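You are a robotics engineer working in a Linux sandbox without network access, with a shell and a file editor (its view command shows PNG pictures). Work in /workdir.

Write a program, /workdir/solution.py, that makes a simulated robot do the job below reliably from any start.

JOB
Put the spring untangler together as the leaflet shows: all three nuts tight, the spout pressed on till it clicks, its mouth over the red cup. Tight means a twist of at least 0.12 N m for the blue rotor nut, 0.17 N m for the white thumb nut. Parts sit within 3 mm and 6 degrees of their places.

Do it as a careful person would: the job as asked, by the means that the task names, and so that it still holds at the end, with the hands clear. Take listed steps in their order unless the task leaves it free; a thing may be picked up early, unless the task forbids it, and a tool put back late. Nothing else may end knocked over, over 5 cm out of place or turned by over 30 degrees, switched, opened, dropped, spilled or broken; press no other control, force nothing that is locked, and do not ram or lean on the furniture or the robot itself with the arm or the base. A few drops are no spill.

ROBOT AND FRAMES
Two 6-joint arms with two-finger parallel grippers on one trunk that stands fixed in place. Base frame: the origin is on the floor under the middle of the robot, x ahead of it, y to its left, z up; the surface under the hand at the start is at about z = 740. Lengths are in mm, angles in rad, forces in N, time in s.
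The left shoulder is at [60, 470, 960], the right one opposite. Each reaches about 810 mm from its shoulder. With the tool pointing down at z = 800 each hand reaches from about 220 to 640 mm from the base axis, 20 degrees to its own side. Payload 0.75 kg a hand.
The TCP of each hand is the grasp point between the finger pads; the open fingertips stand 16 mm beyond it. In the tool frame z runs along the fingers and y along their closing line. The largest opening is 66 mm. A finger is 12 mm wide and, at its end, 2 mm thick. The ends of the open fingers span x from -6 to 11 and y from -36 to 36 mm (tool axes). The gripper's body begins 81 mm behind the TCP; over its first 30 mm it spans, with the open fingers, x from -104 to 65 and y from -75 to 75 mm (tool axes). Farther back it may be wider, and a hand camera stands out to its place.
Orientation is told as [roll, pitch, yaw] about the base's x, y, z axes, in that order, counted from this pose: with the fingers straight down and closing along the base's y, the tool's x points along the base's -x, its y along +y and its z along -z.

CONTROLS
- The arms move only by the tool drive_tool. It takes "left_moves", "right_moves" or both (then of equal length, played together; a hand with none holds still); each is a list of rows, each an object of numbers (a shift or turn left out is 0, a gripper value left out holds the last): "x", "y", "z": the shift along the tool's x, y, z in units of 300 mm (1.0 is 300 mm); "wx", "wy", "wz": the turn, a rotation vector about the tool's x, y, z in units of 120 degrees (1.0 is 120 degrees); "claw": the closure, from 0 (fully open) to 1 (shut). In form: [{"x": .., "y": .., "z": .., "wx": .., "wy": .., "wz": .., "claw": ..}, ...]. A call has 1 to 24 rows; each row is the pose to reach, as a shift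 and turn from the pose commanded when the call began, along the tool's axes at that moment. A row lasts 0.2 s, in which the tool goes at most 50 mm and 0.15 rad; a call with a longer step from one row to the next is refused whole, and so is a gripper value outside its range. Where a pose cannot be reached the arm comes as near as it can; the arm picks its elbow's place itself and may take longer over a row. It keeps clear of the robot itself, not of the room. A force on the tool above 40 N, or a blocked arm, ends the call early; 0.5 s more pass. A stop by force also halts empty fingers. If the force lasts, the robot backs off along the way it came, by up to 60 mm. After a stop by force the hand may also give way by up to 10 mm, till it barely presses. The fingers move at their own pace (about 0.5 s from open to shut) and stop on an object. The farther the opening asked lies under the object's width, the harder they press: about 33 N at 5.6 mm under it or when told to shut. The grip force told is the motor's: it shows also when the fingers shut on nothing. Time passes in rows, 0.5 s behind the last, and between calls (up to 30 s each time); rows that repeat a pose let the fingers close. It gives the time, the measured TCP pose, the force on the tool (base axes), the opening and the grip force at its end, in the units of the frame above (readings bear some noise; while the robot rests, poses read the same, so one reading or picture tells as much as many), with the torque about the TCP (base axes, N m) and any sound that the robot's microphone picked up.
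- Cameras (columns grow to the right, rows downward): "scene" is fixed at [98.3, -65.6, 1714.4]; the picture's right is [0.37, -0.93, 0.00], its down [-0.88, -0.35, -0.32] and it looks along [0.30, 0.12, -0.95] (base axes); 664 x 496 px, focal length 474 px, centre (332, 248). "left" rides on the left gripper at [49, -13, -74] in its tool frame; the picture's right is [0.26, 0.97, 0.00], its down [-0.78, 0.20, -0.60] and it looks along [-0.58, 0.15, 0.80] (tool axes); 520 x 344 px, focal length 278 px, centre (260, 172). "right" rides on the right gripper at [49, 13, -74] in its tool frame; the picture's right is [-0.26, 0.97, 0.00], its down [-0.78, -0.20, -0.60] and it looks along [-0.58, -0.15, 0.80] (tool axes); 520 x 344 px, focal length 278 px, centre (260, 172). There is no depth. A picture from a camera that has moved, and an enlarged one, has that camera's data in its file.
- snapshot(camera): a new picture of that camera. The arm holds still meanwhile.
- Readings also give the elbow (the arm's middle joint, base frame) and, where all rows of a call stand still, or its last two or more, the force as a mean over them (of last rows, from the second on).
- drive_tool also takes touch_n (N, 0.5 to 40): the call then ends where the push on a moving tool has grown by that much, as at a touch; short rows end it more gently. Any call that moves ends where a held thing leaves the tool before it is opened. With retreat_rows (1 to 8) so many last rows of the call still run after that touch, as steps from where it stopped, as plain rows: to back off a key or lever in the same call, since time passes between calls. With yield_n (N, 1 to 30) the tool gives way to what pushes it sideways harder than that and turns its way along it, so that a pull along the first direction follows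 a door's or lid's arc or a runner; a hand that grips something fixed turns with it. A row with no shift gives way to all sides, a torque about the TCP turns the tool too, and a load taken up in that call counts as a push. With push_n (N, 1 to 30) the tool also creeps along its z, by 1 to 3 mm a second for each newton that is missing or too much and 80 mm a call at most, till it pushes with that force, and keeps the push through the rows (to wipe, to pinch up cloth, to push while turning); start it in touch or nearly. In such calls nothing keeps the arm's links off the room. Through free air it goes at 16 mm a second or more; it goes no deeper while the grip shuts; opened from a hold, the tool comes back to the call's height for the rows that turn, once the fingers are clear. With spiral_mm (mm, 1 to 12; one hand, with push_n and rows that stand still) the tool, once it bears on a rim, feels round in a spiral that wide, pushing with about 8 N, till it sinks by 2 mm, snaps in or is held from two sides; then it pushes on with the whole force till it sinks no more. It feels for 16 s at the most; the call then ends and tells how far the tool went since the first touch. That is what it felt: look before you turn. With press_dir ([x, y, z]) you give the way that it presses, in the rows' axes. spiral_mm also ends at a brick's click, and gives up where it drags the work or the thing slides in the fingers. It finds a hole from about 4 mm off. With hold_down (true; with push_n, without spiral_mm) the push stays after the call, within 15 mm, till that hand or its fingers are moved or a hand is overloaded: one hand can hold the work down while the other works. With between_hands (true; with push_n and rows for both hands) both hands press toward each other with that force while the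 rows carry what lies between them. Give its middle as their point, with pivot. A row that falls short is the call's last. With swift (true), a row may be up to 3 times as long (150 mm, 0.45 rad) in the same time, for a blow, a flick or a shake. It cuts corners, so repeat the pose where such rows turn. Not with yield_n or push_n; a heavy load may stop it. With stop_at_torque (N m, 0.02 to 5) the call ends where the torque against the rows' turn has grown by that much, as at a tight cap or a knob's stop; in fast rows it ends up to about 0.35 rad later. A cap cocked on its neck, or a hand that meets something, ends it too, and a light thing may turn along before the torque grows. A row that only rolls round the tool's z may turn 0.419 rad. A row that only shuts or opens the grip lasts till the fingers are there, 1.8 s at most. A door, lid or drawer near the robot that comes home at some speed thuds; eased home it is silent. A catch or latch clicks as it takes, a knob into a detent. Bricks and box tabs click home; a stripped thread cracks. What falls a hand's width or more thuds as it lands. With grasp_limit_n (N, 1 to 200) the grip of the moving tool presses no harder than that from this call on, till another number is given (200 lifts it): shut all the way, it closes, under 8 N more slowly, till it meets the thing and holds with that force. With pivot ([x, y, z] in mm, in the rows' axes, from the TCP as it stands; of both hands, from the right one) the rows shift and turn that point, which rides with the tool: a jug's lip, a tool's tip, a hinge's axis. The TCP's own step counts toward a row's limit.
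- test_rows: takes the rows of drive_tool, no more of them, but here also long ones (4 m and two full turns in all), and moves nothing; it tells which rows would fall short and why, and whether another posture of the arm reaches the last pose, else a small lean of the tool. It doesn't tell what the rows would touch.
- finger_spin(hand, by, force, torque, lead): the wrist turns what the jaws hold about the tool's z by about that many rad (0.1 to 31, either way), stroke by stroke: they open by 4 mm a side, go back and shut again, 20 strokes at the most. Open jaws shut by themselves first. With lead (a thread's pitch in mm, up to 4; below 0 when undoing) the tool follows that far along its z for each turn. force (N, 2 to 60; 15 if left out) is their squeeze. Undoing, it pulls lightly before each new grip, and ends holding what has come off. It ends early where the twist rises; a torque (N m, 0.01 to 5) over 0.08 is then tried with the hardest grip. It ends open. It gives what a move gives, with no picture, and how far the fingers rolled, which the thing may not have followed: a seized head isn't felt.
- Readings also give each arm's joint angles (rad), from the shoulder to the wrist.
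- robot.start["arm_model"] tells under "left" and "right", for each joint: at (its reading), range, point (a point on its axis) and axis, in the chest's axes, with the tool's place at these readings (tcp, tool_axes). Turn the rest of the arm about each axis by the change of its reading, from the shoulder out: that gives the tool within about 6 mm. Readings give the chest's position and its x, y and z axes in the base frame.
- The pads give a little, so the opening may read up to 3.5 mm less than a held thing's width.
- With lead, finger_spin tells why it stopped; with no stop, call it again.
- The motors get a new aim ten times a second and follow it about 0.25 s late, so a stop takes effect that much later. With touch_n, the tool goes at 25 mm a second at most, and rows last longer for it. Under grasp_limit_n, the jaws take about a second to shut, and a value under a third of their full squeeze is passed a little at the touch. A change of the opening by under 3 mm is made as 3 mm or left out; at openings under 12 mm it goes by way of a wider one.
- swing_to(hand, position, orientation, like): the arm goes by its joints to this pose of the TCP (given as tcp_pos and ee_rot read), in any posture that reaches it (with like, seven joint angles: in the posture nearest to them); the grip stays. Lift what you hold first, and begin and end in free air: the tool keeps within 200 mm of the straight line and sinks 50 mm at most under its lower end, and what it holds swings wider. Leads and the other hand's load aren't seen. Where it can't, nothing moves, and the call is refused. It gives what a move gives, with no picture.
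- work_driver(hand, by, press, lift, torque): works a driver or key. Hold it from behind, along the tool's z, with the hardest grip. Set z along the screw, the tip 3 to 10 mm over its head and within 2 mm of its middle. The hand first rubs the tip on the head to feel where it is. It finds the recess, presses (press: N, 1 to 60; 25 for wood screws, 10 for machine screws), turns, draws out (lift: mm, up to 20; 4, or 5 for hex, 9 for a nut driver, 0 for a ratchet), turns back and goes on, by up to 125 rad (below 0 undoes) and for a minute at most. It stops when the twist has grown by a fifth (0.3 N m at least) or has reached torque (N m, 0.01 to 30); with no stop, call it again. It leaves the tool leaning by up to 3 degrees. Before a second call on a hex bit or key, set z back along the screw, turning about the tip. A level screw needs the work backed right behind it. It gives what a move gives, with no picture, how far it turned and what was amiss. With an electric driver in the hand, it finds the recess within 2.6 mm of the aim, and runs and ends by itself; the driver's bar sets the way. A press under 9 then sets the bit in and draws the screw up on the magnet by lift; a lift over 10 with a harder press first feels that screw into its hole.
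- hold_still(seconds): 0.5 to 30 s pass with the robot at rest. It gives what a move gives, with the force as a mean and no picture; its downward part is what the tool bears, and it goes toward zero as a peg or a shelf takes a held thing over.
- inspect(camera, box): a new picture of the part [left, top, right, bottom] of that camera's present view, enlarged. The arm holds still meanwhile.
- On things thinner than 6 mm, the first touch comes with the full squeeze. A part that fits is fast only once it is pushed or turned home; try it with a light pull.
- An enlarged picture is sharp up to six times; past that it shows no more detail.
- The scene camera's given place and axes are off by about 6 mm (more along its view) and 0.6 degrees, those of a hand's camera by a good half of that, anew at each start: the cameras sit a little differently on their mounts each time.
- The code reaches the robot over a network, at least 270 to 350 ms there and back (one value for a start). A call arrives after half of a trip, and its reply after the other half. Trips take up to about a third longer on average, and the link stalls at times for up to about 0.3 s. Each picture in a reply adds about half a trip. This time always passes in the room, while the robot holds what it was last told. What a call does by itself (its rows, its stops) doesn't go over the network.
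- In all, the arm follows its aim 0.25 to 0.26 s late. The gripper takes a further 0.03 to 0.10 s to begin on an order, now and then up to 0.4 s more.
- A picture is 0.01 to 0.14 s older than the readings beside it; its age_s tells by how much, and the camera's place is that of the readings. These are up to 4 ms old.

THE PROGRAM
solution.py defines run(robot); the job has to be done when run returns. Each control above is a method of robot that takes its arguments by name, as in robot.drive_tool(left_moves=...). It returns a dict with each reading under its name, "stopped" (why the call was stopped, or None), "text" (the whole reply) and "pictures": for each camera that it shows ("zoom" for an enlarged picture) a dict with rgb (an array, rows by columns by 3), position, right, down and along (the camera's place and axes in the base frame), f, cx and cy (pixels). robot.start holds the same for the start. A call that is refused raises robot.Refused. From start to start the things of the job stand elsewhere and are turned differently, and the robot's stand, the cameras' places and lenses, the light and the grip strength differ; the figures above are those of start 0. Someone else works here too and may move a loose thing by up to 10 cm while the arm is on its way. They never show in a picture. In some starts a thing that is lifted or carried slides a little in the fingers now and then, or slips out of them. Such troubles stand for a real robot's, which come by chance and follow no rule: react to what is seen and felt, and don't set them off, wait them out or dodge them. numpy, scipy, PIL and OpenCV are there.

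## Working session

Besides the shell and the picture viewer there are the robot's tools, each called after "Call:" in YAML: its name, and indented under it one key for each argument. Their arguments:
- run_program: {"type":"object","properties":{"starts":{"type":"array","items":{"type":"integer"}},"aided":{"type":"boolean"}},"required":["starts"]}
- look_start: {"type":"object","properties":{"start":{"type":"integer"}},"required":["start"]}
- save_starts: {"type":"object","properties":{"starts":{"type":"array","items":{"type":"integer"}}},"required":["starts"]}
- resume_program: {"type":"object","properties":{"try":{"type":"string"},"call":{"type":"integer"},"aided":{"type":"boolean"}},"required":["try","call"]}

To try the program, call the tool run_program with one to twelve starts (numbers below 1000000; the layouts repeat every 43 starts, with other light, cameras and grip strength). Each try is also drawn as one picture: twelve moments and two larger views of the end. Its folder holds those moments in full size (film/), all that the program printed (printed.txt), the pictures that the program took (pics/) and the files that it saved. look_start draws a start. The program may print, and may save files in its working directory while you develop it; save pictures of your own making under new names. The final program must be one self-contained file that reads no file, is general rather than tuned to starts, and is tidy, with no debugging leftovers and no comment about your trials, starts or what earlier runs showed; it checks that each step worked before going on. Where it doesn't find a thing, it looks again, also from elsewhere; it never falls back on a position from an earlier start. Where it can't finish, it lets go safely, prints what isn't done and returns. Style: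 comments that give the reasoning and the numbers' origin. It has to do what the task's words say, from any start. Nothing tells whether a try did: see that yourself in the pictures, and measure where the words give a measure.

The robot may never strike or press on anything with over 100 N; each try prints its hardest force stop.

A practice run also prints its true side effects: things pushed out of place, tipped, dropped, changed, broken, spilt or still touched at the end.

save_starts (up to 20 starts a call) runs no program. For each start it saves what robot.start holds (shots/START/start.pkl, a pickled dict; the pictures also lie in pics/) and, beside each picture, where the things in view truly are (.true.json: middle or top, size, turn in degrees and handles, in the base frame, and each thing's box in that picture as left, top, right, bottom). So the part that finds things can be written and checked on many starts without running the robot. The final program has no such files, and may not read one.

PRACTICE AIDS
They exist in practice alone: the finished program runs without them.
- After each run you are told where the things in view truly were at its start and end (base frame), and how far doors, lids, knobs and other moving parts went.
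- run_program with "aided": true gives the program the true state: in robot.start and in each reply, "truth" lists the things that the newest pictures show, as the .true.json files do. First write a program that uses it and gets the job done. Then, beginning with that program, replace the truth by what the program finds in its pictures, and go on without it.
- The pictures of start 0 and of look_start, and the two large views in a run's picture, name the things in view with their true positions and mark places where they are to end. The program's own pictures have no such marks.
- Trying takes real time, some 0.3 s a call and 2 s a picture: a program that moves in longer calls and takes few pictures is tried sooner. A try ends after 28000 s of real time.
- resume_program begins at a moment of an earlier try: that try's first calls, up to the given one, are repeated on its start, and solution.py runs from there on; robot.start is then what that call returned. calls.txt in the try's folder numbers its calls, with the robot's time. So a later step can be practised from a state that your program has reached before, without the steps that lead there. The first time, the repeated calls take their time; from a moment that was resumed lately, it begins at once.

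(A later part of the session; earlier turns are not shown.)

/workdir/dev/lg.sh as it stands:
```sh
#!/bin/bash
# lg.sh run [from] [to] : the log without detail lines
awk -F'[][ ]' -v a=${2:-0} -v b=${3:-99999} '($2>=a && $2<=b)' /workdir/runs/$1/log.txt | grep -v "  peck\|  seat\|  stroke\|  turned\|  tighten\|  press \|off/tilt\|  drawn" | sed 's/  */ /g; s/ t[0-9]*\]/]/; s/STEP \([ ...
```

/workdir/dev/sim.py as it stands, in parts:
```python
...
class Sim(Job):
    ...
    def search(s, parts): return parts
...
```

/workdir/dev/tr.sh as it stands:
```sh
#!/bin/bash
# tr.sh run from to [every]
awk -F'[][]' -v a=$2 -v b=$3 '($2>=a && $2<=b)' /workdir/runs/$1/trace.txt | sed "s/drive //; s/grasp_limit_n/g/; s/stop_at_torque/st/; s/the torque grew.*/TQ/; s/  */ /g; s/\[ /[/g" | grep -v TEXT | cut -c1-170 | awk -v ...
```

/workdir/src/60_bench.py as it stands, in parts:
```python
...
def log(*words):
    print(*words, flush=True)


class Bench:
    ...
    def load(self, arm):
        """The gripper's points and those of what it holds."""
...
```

```bash
cd /workdir && dev/tr.sh 030_start6 195 226; echo; dev/tr.sh 030_start13 310 334; grep -n "DISH_X\|PLATE\b" src/20_shapes.py | head
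```

```text
[195] fit base left f371 e0.82 p0.84 n267 [-0.31 0.06 -0.32] [0. 0.1 0.06] [503.46 49.44 739.56] 0.1s
[196] l 7 [552.2 138. 822.9] F [-6.4 3.2 2.5] M [0.11 0.18 -0.15] o 66.0 0.1 
[197] l 1 [551.3 137.4 819.1] F [2.5 -1.7 1.7] M [0.08 0.15 -0.09] o 66.0 0.1 
[197] home True 1
[198] l 2 [551. 137.2 817.8] F [0.7 0.4 2.1] M [0.27 -0.11 0.05] o 56.4 33.5 {'g': 200} 
[199] l 17 [524.3 162.1 817.7] F [16.4 -8.3 -6.3] M [-0.06 -0.3 0.63] o 56.4 32.7 
[200] fit base left f333 e0.78 p0.78 n219 [-0.16 12.18 -0.25] [0.03 0.1 -7.86] [479.65 71.93 739.62] 0.1s
[201] fit base left f335 e0.77 p0.78 n218 [-0.11 0.31 -0.27] [0.03 0.1 -0.04] [479.48 72.2 739.61] 0.1s
[202] fit base left f350 e0.80 p0.78 n218 [-0.23 0.19 -0.28] [0.03 0.09 0. ] [479.36 72.3 739.59] 0.1s
[202] # drawn [6.07 14.8 ] -6.2275941229367815 [0.01 0.59 -0.11] [16.4 -8.3 -6.3] True
[203] l 15 [501.2 183. 818.1] F [16.5 -7.2 -4.4] M [0.11 0.11 0.65] o 56.4 32.8 
[204] fit base left f334 e0.78 p0.76 n218 [-0.67 9.79 -0.22] [0.04 0.07 -6.49] [459.28 91.2 739.65] 0.1s
[205] fit base left f335 e0.80 p0.75 n218 [-0.17 0.17 -0.25] [0.04 0.07 -0.01] [459.2 91.32 739.63] 0.1s
[206] fit base left f350 e0.79 p0.76 n219 [-0.16 0.25 -0.24] [0.03 0.07 0.02] [459.04 91.47 739.64] 0.2s
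[206] # drawn [12.04 23.06] -12.364878700129887 [-0.05 0.96 0.29] [16.5 -7.2 -4.4] True
[207] l 13 [476.3 202.2 818.1] F [15.1 -7.7 -4.1] M [0.07 -0.02 0.51] o 56.4 32.9 
[208] fit base left f333 e0.81 p0.73 n212 [-1.12 12.14 -0.23] [0.03 0.08 -7.79] [435.12 109.22 739.65] 0.2s
[209] fit base left f334 e0.80 p0.76 n212 [-0.22 0.22 -0.25] [0.04 0.08 -0.03] [434.96 109.32 739.63] 0.2s
[210] fit base left f349 e0.81 p0.76 n213 [-0.16 0.09 -0.25] [0.03 0.08 0.04] [434.95 109.42 739.62] 0.1s
[210] # drawn [16.78 33.18] -19.283747683140085 [0.31 1.59 0.26] [15.1 -7.7 -4.1] True
[211] l 12 [452.8 219.7 818.2] F [16. -5.4 0.7] M [0.01 0.18 0.55] o 56.4 33.1 
[212] fit base left f334 e0.81 p0.77 n209 [-2.03 9.28 -0.22] [0.03 0.08 -6.28] [414.37 124.74 739.66] 0.2s
[213] fit base left f335 e0.81 p0.76 n209 [-0.22 0.28 -0.23] [0.03 0.08 -0.03] [414.16 124.85 739.64] 0.2s
[214] fit base left f350 e0.79 p0.76 n209 [-0.07 0.17 -0.24] [0.03 0.09 0.03] [414.1 125.05 739.63] 0.1s
[214] # drawn [20.08 38.69] -24.847152097899247 [0.16 2.22 0.32] [16. -5.4 0.7] True
[215] l 11 [427.2 236.6 818.3] F [14.9 -5.1 0. ] M [0.05 0.17 0.54] o 56.8 33.1 
[216] fit base left f335 e0.81 p0.77 n202 [-2.75 9.71 -0.12] [0.02 0.04 -6.54] [391.61 139.67 739.75] 0.1s
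[217] fit base left f336 e0.81 p0.78 n202 [-0.06 0.12 -0.11] [0.02 0.04 0.01] [391.55 139.79 739.77] 0.1s
[218] fit base left f350 e0.82 p0.77 n203 [-0.08 0.15 -0.12] [0.03 0.04 -0.02] [391.45 139.86 739.75] 0.1s
[218] # drawn [22.5 45.24] -29.617409018991193 [0.24 3.15 0.49] [14.9 -5.1 0. ] True
[219] l 11 [401.8 253.3 818. ] F [15.1 -5.5 0.1] M [0. -0.03 0.51] o 56.8 33.0 
[220] fit base left f335 e0.79 p0.78 n181 [-4.58 7.57 -0.16] [0.02 0.06 -5.15] [370.81 152.98 739.72] 0.1s
[221] fit base left f336 e0.81 p0.77 n180 [-0.1 0.24 -0.18] [0.01 0.06 0.08] [370.63 153.13 739.69] 0.1s
[222] fit base left f351 e0.77 p0.77 n180 [-0.18 0.03 -0.17] [0.02 0.05 0.01] [370.62 153.14 739.7 ] 0.1s
[222] # drawn [23.18 49.57] -32.32618394584175 [0.75 4.62 0.16] [15.1 -5.5 0.1] True
[223] l 2 [400.9 254.1 818.1] F [-1.1 0.4 -0.6] M [-0.13 0.14 -0.05] o 56.8 33.0 
[224] l 2 [401.3 253.7 818.6] F [-3.6 1.3 0.7] M [0.02 -0.19 0.17] o 66.0 0.1 
[225] l 7 [403.9 261.6 837.7] F [5.5 -2.7 -4.4] M [0.04 -0.2 0.14] o 66.0 0.2 
[226] l 5 [405. 278.3 868. ] F [-0.1 -0.3 -6. ] M [-0.02 -0.15 0.13] o 66.0 0.1 

[310] l 2 [572.6 20. 840.3] F [-11.2 6.3 0.2] M [-0.09 -0.14 0.1 ] o 20.8 0.1 
[310] home True 4
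[311] l 2 [572.6 19.6 841.3] F [-13.7 9.7 1.5] M [-0.19 -0.06 0.17] o 7.5 32.0 {'g': 200} 
[312] l 24 [553.5 50.6 841.3] F [17.5 -14.4 -4.4] M [-0.01 0.16 -0.13] o 7.5 32.2 
[313] l 2 [552. 53.1 841.1] F [17.4 -15. -4.8] M [0.05 0.17 -0.11] o 7.5 32.4 
[314] fit base left f278 e0.62 p0.95 n296 [0.8 0.92 -0.12] [-0.05 -0.06 2.3 ] [552.66 48.91 739.93] 0.1s
[315] fit base left f278 e0.75 p1.00 n292 [-0.05 -0.17 -0.04] [-0.01 -0. 5.32] [552.51 49.2 740.01] 0.2s
[316] fit base left f278 e0.76 p1.00 n291 [-0.07 -0.13 0.01] [-0.01 0. 0.23] [552.4 49.35 740.06] 0.1s
[316] # drawn [-5.99 -1.53] 7.909452584857251 [-0.39 0.64 -0.13] [17.4 -15. -4.8] True
[317] l 19 [535.3 83.1 841.5] F [16.6 -12.2 -5.3] M [-0.04 0.19 -0.13] o 7.5 32.0 
[318] fit base left f278 e0.74 p1.00 n269 [1.83 0.73 -0.03] [-0.01 0.01 7.82] [535.83 78. 740.01] 0.1s
[319] fit base left f278 e0.74 p1.00 n269 [-0.22 0.02 -0.09] [-0.01 0.01 0.12] [535.83 78.29 739.96] 0.1s
[320] fit base left f278 e0.74 p1.00 n268 [-0. -0.05 -0.02] [-0.01 0.01 0.1 ] [535.75 78.4 740.02] 0.1s
[320] # drawn [-10.07 1.91] 15.400488319876187 [-0.39 1.49 0.2 ] [16.6 -12.2 -5.3] True
[321] l 16 [516.5 113.6 841.7] F [15.4 -10.4 -4.7] M [-0.09 0.26 -0.1 ] o 7.5 31.8 
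[322] fit base left f278 e0.76 p0.95 n251 [3.11 0.9 0.16] [-0.02 -0. 6.35] [517.48 107.33 740.21] 0.1s
[323] fit base left f278 e0.77 p0.98 n250 [-0.31 0.02 0.14] [-0.01 -0.01 0.14] [517.52 107.46 740.19] 0.1s
[324] fit base left f278 e0.77 p1.00 n250 [-0.36 -0.04 0.2 ] [-0.01 -0.02 0.05] [517.49 107.61 740.25] 0.1s
[324] # drawn [-13.31 4.26] 21.185775191142827 [-1.1 3.09 0.48] [15.4 -10.4 -4.7] True
[325] l 14 [495.9 141. 841.6] F [15.8 -9.7 -4.6] M [-0.14 0.23 -0.09] o 7.5 32.2 
[326] fit base left f278 e0.78 p1.00 n251 [3.77 0.39 0.28] [-0.04 0. 7.67] [496.94 134.21 740.33] 0.1s
[327] fit base left f278 e0.78 p1.00 n250 [-0.66 -0. 0.27] [-0.03 0. 0.23] [496.88 134.5 740.32] 0.1s
[328] fit base left f278 e0.78 p1.00 n250 [-0.57 0.05 0.26] [-0.03 -0.01 0.13] [496.9 134.66 740.31] 0.1s
[328] # drawn [-14.01 4.91] 28.306250711752643 [-1.15 3.59 0.35] [15.8 -9.7 -4.6] True
[329] l 13 [476.1 168. 841.6] F [16.2 -8.7 -0.2] M [-0.14 0.28 -0.07] o 7.5 31.8 
[330] fit base left f278 e0.78 p0.97 n249 [4.57 -0.19 0.28] [-0.02 0.01 7.18] [477.44 160.45 740.33] 0.1s
[331] fit base left f278 e0.78 p1.00 n248 [-0.66 0.11 0.26] [-0.02 0.01 0.27] [477.38 160.77 740.31] 0.1s
[332] fit base left f278 e0.77 p1.00 n249 [-0.58 0.07 0.24] [-0.02 -0.01 0.05] [477.35 160.94 740.29] 0.1s
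[332] # drawn [-14.19 6.67] 34.39135074024954 [-1.36 4.27 0.39] [16.2 -8.7 -0.2] True
[333] l 1 [476. 168.6 841.9] F [-0.6 1.3 -0.6] M [0.07 0.32 -0.26] o 7.5 31.9 
[334] l 2 [476.4 168.1 842.4] F [-0.7 1. 0.9] M [0.04 0.07 -0.1 ] o 20.5 0.1 
140:ROD_Y, DISH_X, DISH_FLOOR, DISH_TOP = 52.0, 92.0, 72.0, 78.0
144:PLATE = np.array([(-58, -62), (126, -62), (126, 62), (-58, 62)], float)
150:    for a, b in zip(PLATE, np.roll(PLATE, 1, 0)):
175:    s.cone(DISH_X, 0, 10, 66, 11.9)                                                # dish
176:    s.cone(DISH_X, 0, 66, DISH_TOP, 28.5)
177:    s.circle(DISH_X, 0, 66, 28.5, step=3)
178:    s.circle(DISH_X, 0, DISH_TOP + 0.4, 28.5, step=3)
179:    s.circle(DISH_X, 0, DISH_TOP - 0.4, 24.7, step=3)
180:    s.paint_ring("grey", DISH_X, 0, DISH_TOP, 14, 6)
```

```bash
cd /workdir && cat dev/st.py | head -30; cat > dev/swivel.py <<'E'
import sys,re,glob,pickle,os
exec(open('/workdir/dev/st.py').read().split('# MAIN')[0]) if False else None
import numpy as np
np.set_printoptions(suppress=True,precision=1,linewidth=200)
def nums(s): return np.array([float(v) for v in re.findall(r'-?\d+\.?\d*(?:e-?\d+)?',s)])
import json
rows=[]
for d in sorted(glob.glob('/workdir/runs/030_start*')+glob.glob('/workdir/runs/029_start*')):
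    s=int(d.split('start')[1])
    L=open(d+'/trace.txt').read().split('\n')
    f=glob.glob('/workdir/shots/%d/pics/*scene.true.json'%s)
    if not f: print('no truth',s); continue
    t=json.load(open(f[0])); t=t['things'] if isinstance(t,dict) and 'things' in t else t
    b=[x for x in t if x['name']=='untangler base'][0]; yaw=np.radians(b.get('yaw',b.get('turn')))
    i=next((k for k,l in enumerate(L) if 'drawing the base' in l),None)
    if i is None: continue
    j=next(k for k in range(i,len(L)) if "'grasp_limit_n': 200" in L[k] and 'drive' in L[k] and float(re.search(r' o ([\d.]+) ([\d.]+)',L[k]).group(2))>20)
    P=[nums(re.findall(r'\[[^\]]*\]',l)[-1]) for l in L[i:j] if 'fit base' in l][-1]
    o=float(re.search(r' o ([\d.]+)',L[j]).group(1)); x=92 if o>30 else 0
    tool=nums(re.findall(r'\[[^\]]*\]',L[j])[1]); t0=tool; pin0=P[:2]+x*np.array([np.cos(yaw),np.sin(yaw)]); g5=0; P1=P
    for l in L[j+1:]:
        if 'drive' in l:
            br=re.findall(r'\[[^\]]*\]',l); tool=nums(br[1]); M=nums(br[3])
            if float(re.search(r' o ([\d.]+) ([\d.]+)',l).group(2))<5: break
        elif 'fit base' in l:
            br=re.findall(r'\[[^\]]*\]',l); g5+=nums(br[2])[2]; P1=nums(br[3])
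        elif 'drawn' in l:
            e=np.array([np.cos(yaw),np.sin(yaw)]); pin=P[:2]+x*e; sh=pin0+(tool-t0)[:2]-pin
            lever=(x-17)*e; cr=lambda a,b:a[0]*b[1]-a[1]*b[0]
            pred=cr(lever,sh)/(lever@lever+1e4); act=pred+np.radians(g5)
            y1=yaw+act; real=P1[:2]+x*np.array([np.cos(y1),np.sin(y1)])-pin
            print(os.path.basename(d),'x',x,'along %.0f across %.0f'%(real@e,cr(e,real)),'pred %.1f act %.1f'%(np.degrees(pred),np.degrees(act)),'Mz',M[2]); rows.append((x,real@e,cr(e,real),act))
            yaw=y1; P=P1; g5=0
pickle.dump(rows,open('/tmp/sw.pkl','wb'))
E
python3 dev/swivel.py
```

```text
# st.py run call name : why can't this part be gripped in a saved state; draws the map to pics/a.png
import sys; RUN, N, NAME = sys.argv[1], int(sys.argv[2]), sys.argv[3]; sys.argv=['x']
exec(open('/workdir/dev/sim.py').read().split("if __name__")[0])
job = restore(None, RUN, N); job.__class__ = Sim
draw_map(job, '/tmp/h/m.png'); cv2.imwrite('/workdir/pics/a.png', cv2.imread('/tmp/h/m.png')[60:, 100:900])
exec('for p in job.loose():' + open('/workdir/dev/why.py').read().split('for p in job.loose():')[1])
029_start11 x 0 along 0 across 0 pred -3.0 act -3.0 Mz 0.02
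029_start13 x 0 along -14 across -32 pred 3.1 act 6.5 Mz 0.13
029_start13 x 0 along -12 across -23 pred 2.3 act 6.3 Mz -0.18
029_start13 x 0 along -15 across -24 pred 2.5 act 7.6 Mz 0.1
029_start14 x 0 along -17 across 24 pred -2.3 act -5.2 Mz -0.18
029_start14 x 0 along -15 across 21 pred -2.2 act -2.6 Mz 0.06
029_start15 x 0 along 0 across 0 pred 1.2 act 1.2 Mz -0.04
029_start16 x 92 along 27 across 4 pred 2.1 act 1.2 Mz 0.14
029_start18 x 0 along 0 across 0 pred 2.0 act 2.0 Mz 0.0
029_start19 x 92 along 10 across -27 pred -10.1 act -4.3 Mz 0.12
030_start0 x 0 along -21 across -23 pred 2.1 act 3.1 Mz 0.1
030_start0 x 0 along -16 across -19 pred 1.7 act 0.6 Mz -0.03
030_start0 x 0 along -16 across -17 pred 1.5 act 0.6 Mz -0.06
030_start1 x 0 along -22 across -23 pred 2.2 act 6.5 Mz -0.01
030_start1 x 0 along -22 across -18 pred 1.8 act 5.7 Mz -0.08
030_start1 x 0 along -22 across -16 pred 1.6 act 6.8 Mz -0.03
030_start1 x 0 along -23 across -16 pred 1.6 act 4.2 Mz -0.06
030_start1 x 0 along -23 across -13 pred 1.3 act 2.8 Mz -0.05
030_start10 x 0 along -5 across -37 pred 3.3 act 6.0 Mz -0.02
030_start10 x 0 along -3 across -36 pred 3.3 act 3.5 Mz -0.05
030_start10 x 0 along -9 across -29 pred 2.7 act 4.0 Mz -0.11
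030_start10 x 0 along -13 across -24 pred 2.2 act 5.6 Mz -0.14
030_start11 x 0 along -20 across 34 pred -3.1 act -9.0 Mz 0.03
030_start11 x 0 along -16 across 32 pred -2.9 act -3.2 Mz 0.0
030_start11 x 0 along -21 across 27 pred -2.4 act -0.5 Mz 0.13
030_start11 x 0 along -23 across 24 pred -2.2 act 0.1 Mz 0.12
030_start13 x 0 along -23 across -31 pred 3.0 act 10.8 Mz -0.11
030_start13 x 0 along -26 across -22 pred 2.1 act 10.1 Mz -0.13
030_start13 x 0 along -29 across -18 pred 1.8 act 8.4 Mz -0.1
030_start13 x 0 along -30 across -16 pred 1.6 act 9.6 Mz -0.09
030_start13 x 0 along -31 across -10 pred 1.0 act 8.5 Mz -0.07
030_start14 x 0 along -15 across 35 pred -3.3 act -4.7 Mz 0.02
030_start14 x 0 along -14 across 34 pred -3.2 act -1.4 Mz 0.1
030_start14 x 0 along -16 across 28 pred -2.7 act 1.4 Mz 0.12
030_start14 x 0 along -18 across 27 pred -2.6 act 2.3 Mz 0.07
030_start14 x 0 along -18 across 26 pred -2.5 act 0.4 Mz 0.06
030_start15 x 0 along -40 across -9 pred 0.9 act 7.7 Mz -0.06
030_start15 x 0 along -39 across 2 pred -0.1 act 10.5 Mz -0.06
030_start15 x 0 along -35 across 1 pred -0.0 act -1.9 Mz -0.01
030_start15 x 0 along -31 across -8 pred 0.8 act 4.1 Mz -0.01
030_start15 x 0 along -28 across -7 pred 0.6 act -0.0 Mz -0.01
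030_start17 x 92 along 28 across 32 pred 8.0 act 7.2 Mz 0.33
030_start17 x 92 along 26 across 22 pred 4.8 act 4.8 Mz 0.34
030_start2 x 0 along -26 across -27 pred 2.5 act 8.5 Mz -0.11
030_start2 x 0 along -22 across -21 pred 1.9 act 3.8 Mz -0.16
030_start2 x 0 along -25 across -19 pred 1.7 act 2.0 Mz -0.13
030_start2 x 0 along -24 across -16 pred 1.5 act 3.0 Mz -0.06
030_start3 x 0 along -33 across -2 pred 0.2 act 5.4 Mz -0.02
030_start3 x 0 along -32 across 4 pred -0.3 act 3.2 Mz -0.1
030_start3 x 0 along -32 across 3 pred -0.2 act 5.5 Mz -0.01
030_start3 x 0 along -29 across 1 pred -0.0 act 5.1 Mz -0.05
030_start3 x 0 along -29 across 3 pred -0.3 act 6.1 Mz -0.01
030_start6 x 92 along 7 across 36 pred 9.8 act 1.9 Mz 0.63
030_start6 x 92 along 7 across 30 pred 8.4 act 1.9 Mz 0.65
030_start6 x 92 along 5 across 31 pred 8.6 act 0.8 Mz 0.51
030_start6 x 92 along 5 across 28 pred 8.0 act 1.7 Mz 0.55
030_start6 x 92 along 4 across 30 pred 8.5 act 2.0 Mz 0.54
030_start6 x 92 along 4 across 30 pred 8.5 act 3.4 Mz 0.51
030_start7 x 92 along 41 across 11 pred 3.3 act -0.9 Mz 0.06
030_start7 x 92 along 33 across 8 pred 2.5 act 0.5 Mz 0.3
030_start7 x 92 along 34 across 7 pred 2.2 act -0.1 Mz 0.16
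030_start7 x 92 along 33 across 7 pred 2.3 act 0.4 Mz 0.15
030_start7 x 92 along 35 across 6 pred 2.2 act 0.2 Mz 0.12
```

```bash
cd /workdir && grep -h "left the tool" runs/0[23]*/trace.txt | cut -c1-260 | head -30; echo; grep -h "  seat drum" runs/030*/log.txt | cut -c1-100; grep -h "  seat lid" runs/030*/log.txt | cut -c1-100
```

```text
[722] drive l 1 [395.4 185.6 910.6] F [-0.4 -0.4 -0.3] M [-0.04 -0.08  0.  ] o 0.0 26.1  stopped in row 1 (left hand): the held thing left the tool; the commanded pose is now the measured one
[722]    TEXT stops so far: 1, the hardest at 40 N | stopped in row 1 (left hand): the held thing left the tool; the commanded pose is now the measured one
[225] drive l 24 [458.2 208.2 820.4] F [ 2.8 -1.4  0.3] M [0.14 0.12 0.09] o 0.0 25.4  stopped in row 24 (left hand): the held thing left the tool; the commanded pose is now the measured one
[225]    TEXT stopped in row 24 (left hand): the held thing left the tool; the commanded pose is now the measured one
[192] drive l 7 [416.4 224.2 815.4] F [ 1.3 -0.4 -0.2] M [-0.05  0.15 -0.01] o 0.0 26.0  stopped in row 7 (left hand): the held thing left the tool; the commanded pose is now the measured one
[192]    TEXT stopped in row 7 (left hand): the held thing left the tool; the commanded pose is now the measured one
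[188] drive l 21 [356.6 150.7 817.6] F [-0.6  1.7 -0.4] M [-0.2   0.01 -0.03] o 0.0 25.9  stopped in row 20 (left hand): the held thing left the tool; the commanded pose is now the measured one
[188]    TEXT stopped in row 20 (left hand): the held thing left the tool; the commanded pose is now the measured one
[452] drive l 23 [408.  185.2 949.4] F [-2.3  1.7 -1.2] M [-0.07 -0.13  0.06] o 0.0 25.8  stopped in row 5 (left hand): the held thing left the tool; the commanded pose is now the measured one
[452]    TEXT stops so far: 3, the hardest at 40 N | stopped in row 5 (left hand): the held thing left the tool; the commanded pose is now the measured one
[206] drive l 24 [558.7 219.5 946. ] F [ 5.  -3.1  1.7] M [ 0.18  0.16 -0.06] o 0.0 24.7  stopped in row 5 (left hand): the held thing left the tool; the commanded pose is now the measured one
[206]    TEXT stopped in row 5 (left hand): the held thing left the tool; the commanded pose is now the measured one
[275] drive l 24 [431.2 193.8 814.2] F [-0.3  0.7  0.7] M [-0.09 -0.01  0.  ] o 0.0 25.4  stopped in row 19 (left hand): the held thing left the tool; the commanded pose is now the measured one
[275]    TEXT stopped in row 19 (left hand): the held thing left the tool; the commanded pose is now the measured one
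[594] drive l 8 [321.4 189.9 790. ] F [-1.2  1.4 -0.3] M [-0.01  0.12  0.08] o 0.0 25.9  stopped in row 6 (left hand): the held thing left the tool; the commanded pose is now the measured one
[594]    TEXT stopped in row 6 (left hand): the held thing left the tool; the commanded pose is now the measured one
[941] drive l 1 [454.  273.7 902.1] F [-1.2  1.3 -0.2] M [ 0.01 -0.12  0.  ] o 0.0 24.2  stopped in row 1 (left hand): the held thing left the tool; the commanded pose is now the measured one
[941]    TEXT stopped in row 1 (left hand): the held thing left the tool; the commanded pose is now the measured one
[941] #   the left arm was stopped: stopped in row 1 (left hand): the held thing left the tool; the commanded pose is now the measured one
[238] drive l 20 [491.3  56.7 836.2] F [-1.5  0.7  0.2] M [-0.01  0.02  0.02] o 0.0 26.0  stopped in row 18 (left hand): the held thing left the tool; the commanded pose is now the measured one
[238]    TEXT stopped in row 18 (left hand): the held thing left the tool; the commanded pose is now the measured one
[266] drive l 13 [437.3 103.  836.4] F [ 1.3  0.1 -0.2] M [ 0.11  0.17 -0.12] o 0.0 26.5  stopped in row 10 (left hand): the held thing left the tool; the commanded pose is now the measured one
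[266]    TEXT stopped in row 10 (left hand): the held thing left the tool; the commanded pose is now the measured one
[319] drive l 17 [440.8  46.7 836.2] F [-0.1  0.3  0.1] M [ 0.09  0.05 -0.07] o 0.0 23.5  stopped in row 15 (left hand): the held thing left the tool; the commanded pose is now the measured one
[319]    TEXT stopped in row 15 (left hand): the held thing left the tool; the commanded pose is now the measured one
[329] drive l 10 [501.3  51.1 835.8] F [-2.1  3.   0.4] M [-0.1  -0.06  0.05] o 0.0 24.1  stopped in row 10 (left hand): the held thing left the tool; the commanded pose is now the measured one
[329]    TEXT stops so far: 1, the hardest at 40 N | stopped in row 10 (left hand): the held thing left the tool; the commanded pose is now the measured one
[355] drive l 9 [487.   63.2 836. ] F [-0.4  1.   0.8] M [-0.02  0.07  0.01] o 0.0 26.3  stopped in row 9 (left hand): the held thing left the tool; the commanded pose is now the measured one
[355]    TEXT stops so far: 1, the hardest at 40 N | stopped in row 9 (left hand): the held thing left the tool; the commanded pose is now the measured one
[378] drive l 8 [475.   76.9 836.1] F [-0.4  0.7  0.9] M [ 0.05  0.13 -0.04] o 0.0 25.7  stopped in row 8 (left hand): the held thing left the tool; the commanded pose is now the measured one

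[450 t760]   seat drum 0.7276309750553714 0.0 192 [-0.14 -0.95 -0.63 -0.6  -0.66 -0.  ]
[785 t1139]   seat drum 0.7464492558908442 0.0 184 [ 0.55  0.31 -0.94  0.24 -0.24  0.  ]
[580 t1025]   seat drum 0.6684412854439393 0.4834110736846924 197 [ 1.02 -0.18 -0.8  -0.18 -0.23  0.
[549 t969]   seat drum 0.738554571872872 0.0 146 [ 0.39 -0.55 -0.96 -0.58 -0.41 -0.  ]
[585 t1017]   seat drum 0.7787073416261651 0.0 189 [-0.6   0.74 -0.74  0.13 -0.13 -0.  ]
[509 t831]   seat drum 0.7629679029032866 0.0 197 [-0.06 -0.61 -0.93 -0.34 -0.65 -0.  ]
[541 t908]   seat drum 0.7694578463066511 0.47839680314064026 197 [-0.7  -0.52 -0.8  -0.02 -0.37 -0.
[503 t833]   seat drum 0.7112818626998709 0.0 195 [ 0.75 -0.76 -0.64 -0.67 -0.72 -0.  ]
[465 t817]   seat drum 0.877701742899017 0.0 199 [ 0.11 -0.01 -0.23  0.29 -0.15  0.  ]
[549 t936]   seat drum 0.8100973862039867 0.0 189 [ 0.53  0.62 -0.7   0.4   0.03  0.  ]
[576 t934]   seat drum 0.8194732863411271 0.0 203 [-0.38  0.01 -0.4  -0.23  0.53  0.  ]
[547 t920]   seat drum 0.7513077539677042 0.023067276924848557 197 [-0.04  0.05 -0.4  -0.41 -0.34  0
[490 t829]   seat lid 0.7286283281881951 0.7328659892082214 254 [-0.44 -0.24  0.89 -0.2   0.78 -0.12
[823 t1206]   seat lid 0.7102641102473369 0.9640616178512573 219 [ 0.63 -0.06 -0.85  0.04 -0.   -0.4
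[614 t1079]   seat lid 0.6848699144109759 0.8682980537414551 220 [ 0.21 -0.27 -0.28 -0.07 -0.1  -0.4
[615 t1088]   seat lid 0.8216497268691606 0.9924418330192566 223 [ 0.07 -0.04 -0.13  0.13 -0.07 -0.2
[637 t1095]   seat lid 0.7797042079627854 0.9869688153266907 268 [ 0.16 -0.37 -0.22  0.01  0.27 -0.3
[559 t918]   seat lid 0.7830670375447413 0.8760543465614319 245 [ 0.24 -0.03 -0.18  0.19 -0.09  0.28
[619 t1044]   seat lid 0.7732712189261314 1.0 204 [ 0.32  0.53 -0.95  0.01 -0.18  0.17]
[539 t896]   seat lid 0.7776377250390248 0.8284952044487 263 [ 0.32  0.48 -0.82 -0.15  0.18  0.08]
[504 t879]   seat lid 0.7783582865696532 0.95196533203125 251 [ 0.07 -0.01  0.08  0.07 -0.02  0.11]
[596 t1021]   seat lid 0.8518385461377197 0.5380417704582214 232 [-0.23 -0.27 -0.51  0.12 -0.01  0.1
[619 t1003]   seat lid 0.751091369760525 1.0 246 [ 0.14 -0.27 -0.29  0.51  0.16  0.35]
[596 t1003]   seat lid 0.8268439406929877 0.9940515160560608 197 [-0.63 -0.19 -0.67  0.01  0.04  0.4
```

```bash
cd /workdir && python3 - <<'E'
import re,glob,numpy as np
from collections import defaultdict
D=defaultdict(list)
for f in sorted(glob.glob('runs/030*/log.txt')+glob.glob('runs/029*/log.txt')):
    L=open(f).read().split('\n'); step=''
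    for i,l in enumerate(L):
        if 'STEP' in l: step=l.split('STEP')[1][:22]
        if ' peck' in l and (i+1>=len(L) or ' peck' not in L[i+1]):
            v=np.array(re.findall(r'-?\d+\.?\d*',l.split('[')[-1]),float); k=int(l.split('peck')[1].split()[0])
            D[step].append((np.hypot(*v[:2]),v[2],k))
for s,v in D.items():
    v=np.array(v); print(s,'lat',np.sort(v[:,0]).round(1)[::-1][:7],'z',v[:,1].min().round(1),v[:,1].max().round(1),'k',np.sort(v[:,2])[::-1][:8])
E
dev/lg.sh 030_start1 380 520; grep -n "peck" runs/030_start1/log.txt | sed -n 1,22p | cut -c1-80
```

```text
 3 put the rotor on lat [1.1 1.  1.  0.9 0.8 0.8 0.8] z -1.0 0.8 k [2. 1. 1. 1. 1. 1. 1. 1.]
 4 screw the blue nut  lat [1.9 1.3 1.2 1.1 1.1 1.1 0.9] z 4.2 8.4 k [11.  9.  2.  0.  0.  0.  0.  0.]
 5 put the drum on lat [2.1 2.  1.6 1.5 1.4 1.4 1. ] z -1.5 1.0 k [0. 0. 0. 0. 0. 0. 0. 0.]
 6 put the lid on lat [1.8 1.7 1.1 1.1 1.  1.  0.9] z -1.0 0.3 k [2. 1. 1. 1. 1. 0. 0. 0.]
 7 run the first white lat [2.1 1.6 1.4 1.  1.  0.9 0.9] z 4.7 6.7 k [1. 0. 0. 0. 0. 0. 0. 0.]
 8 screw the second wh lat [1.3 1.3 1.2 1.1 1.1 0.9 0.8] z 4.6 6.8 k [0. 0. 0. 0. 0. 0. 0. 0.]
 10 put the cup in its lat [5.3 2.8 2.  1.9 1.9 1.8 1.5] z -1.3 1.6 k [0. 0. 0. 0. 0. 0. 0. 0.]
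 11 press the spout on lat [2.6 1.6 1.5 1.4 1.2 1.1 1.1] z 1.5 6.0 k [3. 3. 1. 0. 0. 0. 0. 0.]
 12 put the funnel in  lat [1.5 1.3 1.1 1.1 1.1 0.9 0.8] z -0.6 0.7 k [1. 0. 0. 0. 0. 0. 0. 0.]
[426] blue nut doesn't go on 
15:[288 t448]   peck 0 [ 0.72 -0.38  4.14]
16:[293 t455]   peck 1 [0.51 0.35 0.23]
19:[322 t506]   peck 0 [ 0.66  1.1  16.01]
20:[327 t512]   peck 1 [ 0.35 -0.96 15.87]
21:[335 t522]   peck 2 [ 0.49 -0.62 15.85]
22:[342 t529]   peck 3 [ 0.1  -0.94 15.73]
23:[348 t536]   peck 4 [-0.18 -0.14 15.85]
24:[354 t544]   peck 5 [ 1.34  1.77 15.77]
25:[365 t557]   peck 6 [-1.57  1.4   8.47]
26:[380 t574]   peck 7 [-0.97  0.64  8.74]
27:[387 t583]   peck 8 [-0.37  1.4   8.85]
28:[404 t601]   peck 9 [-1.27  0.12  8.17]
29:[421 t621]   peck 10 [-0.36  0.51  8.44]
30:[426 t627]   peck 11 [-0.83 -0.08  8.36]
32:[459 t669]   peck 0 [-1.25  0.68  8.19]
33:[475 t688]   peck 1 [-0.75  0.08  8.29]
34:[491 t706]   peck 2 [-0.7  -0.03  8.1 ]
35:[507 t724]   peck 3 [-0.83  0.06  8.21]
36:[522 t741]   peck 4 [-0.48 -0.6   8.45]
37:[527 t747]   peck 5 [-0.26  0.17  8.82]
38:[544 t766]   peck 6 [ 0.09 -1.28  8.24]
39:[560 t784]   peck 7 [ 0.09 -0.6   8.49]
```

```bash
cd /workdir && dev/tr.sh 030_start1 310 400 | cut -c1-130 | head -70; grep -n "peck\|seat\|turned\|tighten" runs/030_start1/log.txt | sed -n 22,40p | cut -c1-130
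```

```text
[310] l 6 [261.7 91.7 798.7] F [-0.2 0.6 -4.8] M [-0.17 -0.12 -0.01] o 22.7 33.0 
[311] fit blue nut left f758 e0.64 p0.95 n101 [-0.47 -0.26 -0.34] [0.37 0.97 0. ] [261.09 92.31 777.68] 0.1s
[312] l 24 [343.3 117.9 987.9] F [-6.5 8. -3.2] M [-0.1 -0.13 0. ] o 21.8 32.9 
[313] l 24 [438.9 176.2 896. ] F [1.4 -1. 2.5] M [0.11 0.16 0.01] o 21.8 32.4 
[314] l 1 [439. 176.1 886.1] F [1.2 -1.3 3.3] M [0.12 0.11 0.01] o 21.8 32.9 
[315] fit base left f329 e0.74 p1.00 n281 [-0.43 0.79 0. ] [0.02 -0.04 -0.12] [439.2 175.8 739.99] 0.1s
[316] fit blue nut left f764 e0.52 p0.95 n92 [-1.19 0.01 -2.51] [3.04 3.05 0. ] [439.36 175.53 862.63] 0.1s
[317] l 6 [440.2 175.8 874.5] F [1.1 -1.2 2.4] M [0.06 0.1 0.03] o 21.8 32.9 
[318] fit base left f278 e0.71 p1.00 n265 [0.13 -0.23 -0.09] [-0. -0.01 0.03] [438.98 175.63 739.89] 0.1s
[319] l 1 [438.8 175.6 873.9] F [0.8 -1.4 1.8] M [-0.18 -0.21 0. ] o 21.8 33.3 
[319] home True 1
[320] l 2 [438.3 175.9 873.9] F [1.5 -1.2 6.3] M [-0.06 0.04 0.01] o 21.8 32.7 
[321] l 2 [437.6 176.3 874. ] F [-3.3 4. 7.3] M [-0.22 -0.16 -0.02] o 21.8 33.2 
[322] l 2 [437.6 176.3 874. ] F [-2.5 2.4 12.3] M [-0.01 0.16 0.05] o 21.8 33.6 
[322] # peck 0 [0.66 1.1 16.01]
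[323] l 3 [438.5 175.4 875. ] F [8.8 -6.5 -1.5] M [0.08 0.19 0.02] o 21.8 33.2 
[323] home True 0
[324] l 2 [439.2 176. 873.8] F [-2.7 2.5 5.2] M [-0.02 0. 0.02] o 21.8 32.7 
[325] l 2 [439.2 175.9 873.8] F [-1.4 1.2 9.5] M [0.09 0.19 0.05] o 21.8 33.1 
[326] l 2 [439.4 175.8 873.8] F [-6.4 4.8 10.3] M [-0.18 -0.09 0.01] o 21.8 32.6 
[327] l 2 [439.5 175.8 873.8] F [-0.2 0.6 15.6] M [0.04 0.24 0.05] o 21.8 32.9 
[327] # peck 1 [0.35 -0.96 15.87]
[328] l 3 [439.1 174.6 875.8] F [8.3 -7.1 -0.8] M [0.18 0.09 0.02] o 21.8 33.1 
[329] l 1 [437.7 176.8 876.5] F [4.5 -4.5 -2.5] M [-0.18 -0.03 -0.02] o 21.8 33.0 
[330] l 1 [437.4 175.7 875.7] F [8.7 -7.1 -2. ] M [0.18 0.12 0. ] o 21.8 33.9 
[331] l 1 [438.4 175.8 875.8] F [6.4 -4.1 -2.1] M [0.06 0.2 0.06] o 21.8 33.2 
[331] home True 3
[332] l 2 [438.9 176.1 874. ] F [0.1 1.1 1.2] M [-0.09 0.01 0.04] o 21.8 33.1 
[333] l 2 [438.9 176.2 873.8] F [-2.8 2.8 6.2] M [0.09 0.04 0.02] o 21.8 33.1 
[334] l 2 [438.9 176.1 873.8] F [-3. 1.7 8.8] M [-0.05 0.02 0.05] o 21.8 33.2 
[335] l 2 [439.2 175.9 873.8] F [-6.2 5.2 10.8] M [-0.2 -0.07 -0.04] o 21.8 33.4 
[335] # peck 2 [0.49 -0.62 15.85]
[336] fit blue nut left f768 e0.55 p0.95 n92 [0.71 -0.73 -0.9 ] [0.61 0.27 0. ] [440.31 176.81 851.14] 0.1s
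[337] l 3 [438.7 175.9 875.8] F [8.4 -8.3 -1. ] M [0.11 0.19 0.06] o 21.8 33.5 
[338] fit base left f278 e0.68 p1.00 n264 [-0.02 0.05 -0.16] [-0.02 0. 0.12] [438.99 175.67 739.83] 0.1s
[338] home True 0
[339] l 2 [439. 175.7 873.8] F [2.5 -1.3 5.4] M [0.11 0.2 0.06] o 21.8 33.0 
[340] l 2 [439.1 175.7 873.8] F [-3. 3.7 6.7] M [-0.13 -0.06 -0.02] o 21.8 32.9 
[341] l 2 [439.2 175.7 873.7] F [-6.5 5.1 11.3] M [-0.11 -0.14 -0.01] o 21.8 33.6 
[342] l 2 [439.3 175.6 873.7] F [-5.1 4.9 13.2] M [-0.23 -0.03 0. ] o 21.8 33.2 
[342] # peck 3 [0.1 -0.94 15.73]
[343] l 3 [438.8 175.7 873.8] F [4.8 -4. -4. ] M [-0.15 -0.15 -0.05] o 21.8 32.8 
[344] l 1 [438.8 175.7 874.2] F [6.7 -4.7 -2.1] M [0.08 0.06 -0.03] o 21.8 33.2 
[345] l 1 [438.8 175.7 874.4] F [4.9 -4. -3.2] M [-0.04 -0.08 -0.04] o 21.8 33.0 
[345] home True 2
[346] l 2 [438.3 175.6 873.8] F [-1. 0.9 7.6] M [0.16 0.13 -0.03] o 21.8 32.9 
[347] l 2 [438.4 175.6 873.8] F [-2. 2.4 8.8] M [-0.06 0.04 0.03] o 21.8 32.9 
[348] l 2 [438.5 175.4 873.8] F [-4. 3.8 11.8] M [-0.16 -0.07 -0.01] o 21.8 33.0 
[348] # peck 4 [-0.18 -0.14 15.85]
[349] l 3 [439.1 174.9 874.6] F [6.6 -4.9 -3.3] M [-0.1 -0.13 0.01] o 21.8 33.3 
[350] l 1 [437.8 175.7 876. ] F [7.3 -7.1 -2.5] M [-0.12 -0.19 -0.01] o 21.8 32.7 
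[350] home True 1
[351] l 2 [436.6 176.9 873.8] F [0.9 -0.7 4.5] M [0.05 0.03 0.05] o 21.8 33.4 
[352] l 2 [436.7 176.9 873.7] F [-0.4 0.1 7.6] M [-0.03 0.05 0.04] o 21.8 33.4 
[353] l 2 [436.8 176.9 873.7] F [0.7 -0.5 10.7] M [0.05 0.18 0.04] o 21.8 32.9 
[354] l 2 [436.8 176.8 873.7] F [-4.2 4.3 14.7] M [-0.12 0.07 0.03] o 21.8 33.7 
[354] # peck 5 [1.34 1.77 15.77]
[355] fit blue nut left f772 e0.56 p0.95 n92 [0.52 -0.96 -0.99] [0.12 0.25 0. ] [438.16 177.57 850.96] 0.1s
[356] l 3 [437.9 175.5 875.5] F [6.1 -5.7 -3.2] M [0.1 0.07 -0.01] o 21.8 33.4 
[357] fit base left f309 e0.74 p1.00 n252 [0.18 0.1 -0.07] [-0.02 -0.05 -0.24] [439.08 175.53 739.92] 0.1s
[358] l 1 [438.2 174.2 875.8] F [8. -7.7 -1. ] M [0.18 0.11 0.01] o 21.8 32.8 
[358] home True 1
[359] l 2 [437. 174.5 872.3] F [-4.5 3. 1. ] M [-0.09 -0.13 -0.02] o 21.8 33.0 
[360] l 2 [437.2 174.2 872.1] F [0.9 -2.4 3.6] M [0.11 0.12 -0.01] o 21.8 33.5 
[361] l 2 [436.5 173.8 868.5] F [-0.4 0.2 2.3] M [0.03 0.06 0.05] o 21.8 33.2 
[362] l 5 [437.2 173.8 867.2] F [-4. 1.7 17.1] M [0.15 0.37 0.01] o 21.8 33.6 
[363] l 4 [437.2 173.8 867.2] F [-5.1 1.3 17.6] M [0.23 0.36 0.04] o 21.8 32.6 
[364] l 5 [437.2 173.8 867.1] F [-4.9 1.8 18.9] M [0.25 0.38 0. ] o 21.8 33.3 
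[365] fit blue nut left f777 e0.55 p0.95 n92 [0.43 -0.56 -0.72] [2.19 1.65 0. ] [438.48 174.48 844.36] 0.1s
[365] # peck 6 [-1.57 1.4 8.47]
38:[544 t766]   peck 6 [ 0.09 -1.28  8.24]
39:[560 t784]   peck 7 [ 0.09 -0.6   8.49]
40:[567 t793]   peck 8 [-0.02 -0.14  8.37]
41:[584 t812]   peck 9 [-0.31 -1.03  7.93]
42:[589 t817]   seat blue nut 0.5729620755091382 0.95652174949646 128 [ 0.05  0.26  6.83  1.22 -0.31 -0.  ]
43:[594 t823]   seat blue nut 0.4280208935551746 0.8181818127632141 126 [-0.09  0.12  7.01 -0.02  0.04 -0.  ]
45:[607 t843]   turned 5.52 False True 22.4 [-0.28 -0.46  0.9 ]
46:[609 t849]   turned 5.23 False False 22.7 [ 0.65 -1.04  1.12]
47:[616 t859]   turned 4.94 False True 23.0 [ 0.38 -0.88  1.44]
48:[618 t865]   turned 4.66 False False 23.2 [ 0.6  -0.78  1.64]
49:[620 t871]   turned 4.37 False False 23.2 [ 0.4  -0.78  1.73]
50:[625 t880]   turned 4.09 False False 22.7 [ 0.59 -0.98 -0.4 ]
51:[627 t886]   turned 3.8 False False 22.4 [ 0.5  -0.99  0.08]
52:[631 t894]   turned 3.52 False False 22.4 [ 1.   -1.47 -0.02]
53:[640 t907]   turned 3.23 False True 23.0 [ 0.6  -1.19 -0.93]
54:[645 t916]   turned 2.95 False True 23.0 [ 0.28 -0.86 -0.81]
55:[650 t925]   turned 2.66 False False 23.2 [ 0.4  -0.96 -0.51]
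56:[658 t937]   turned 2.37 False False 22.7 [-0.37 -0.38 -0.31]
57:[660 t942]   turned 2.09 False False 22.4 [-0.68 -0.19 -0.14]
```

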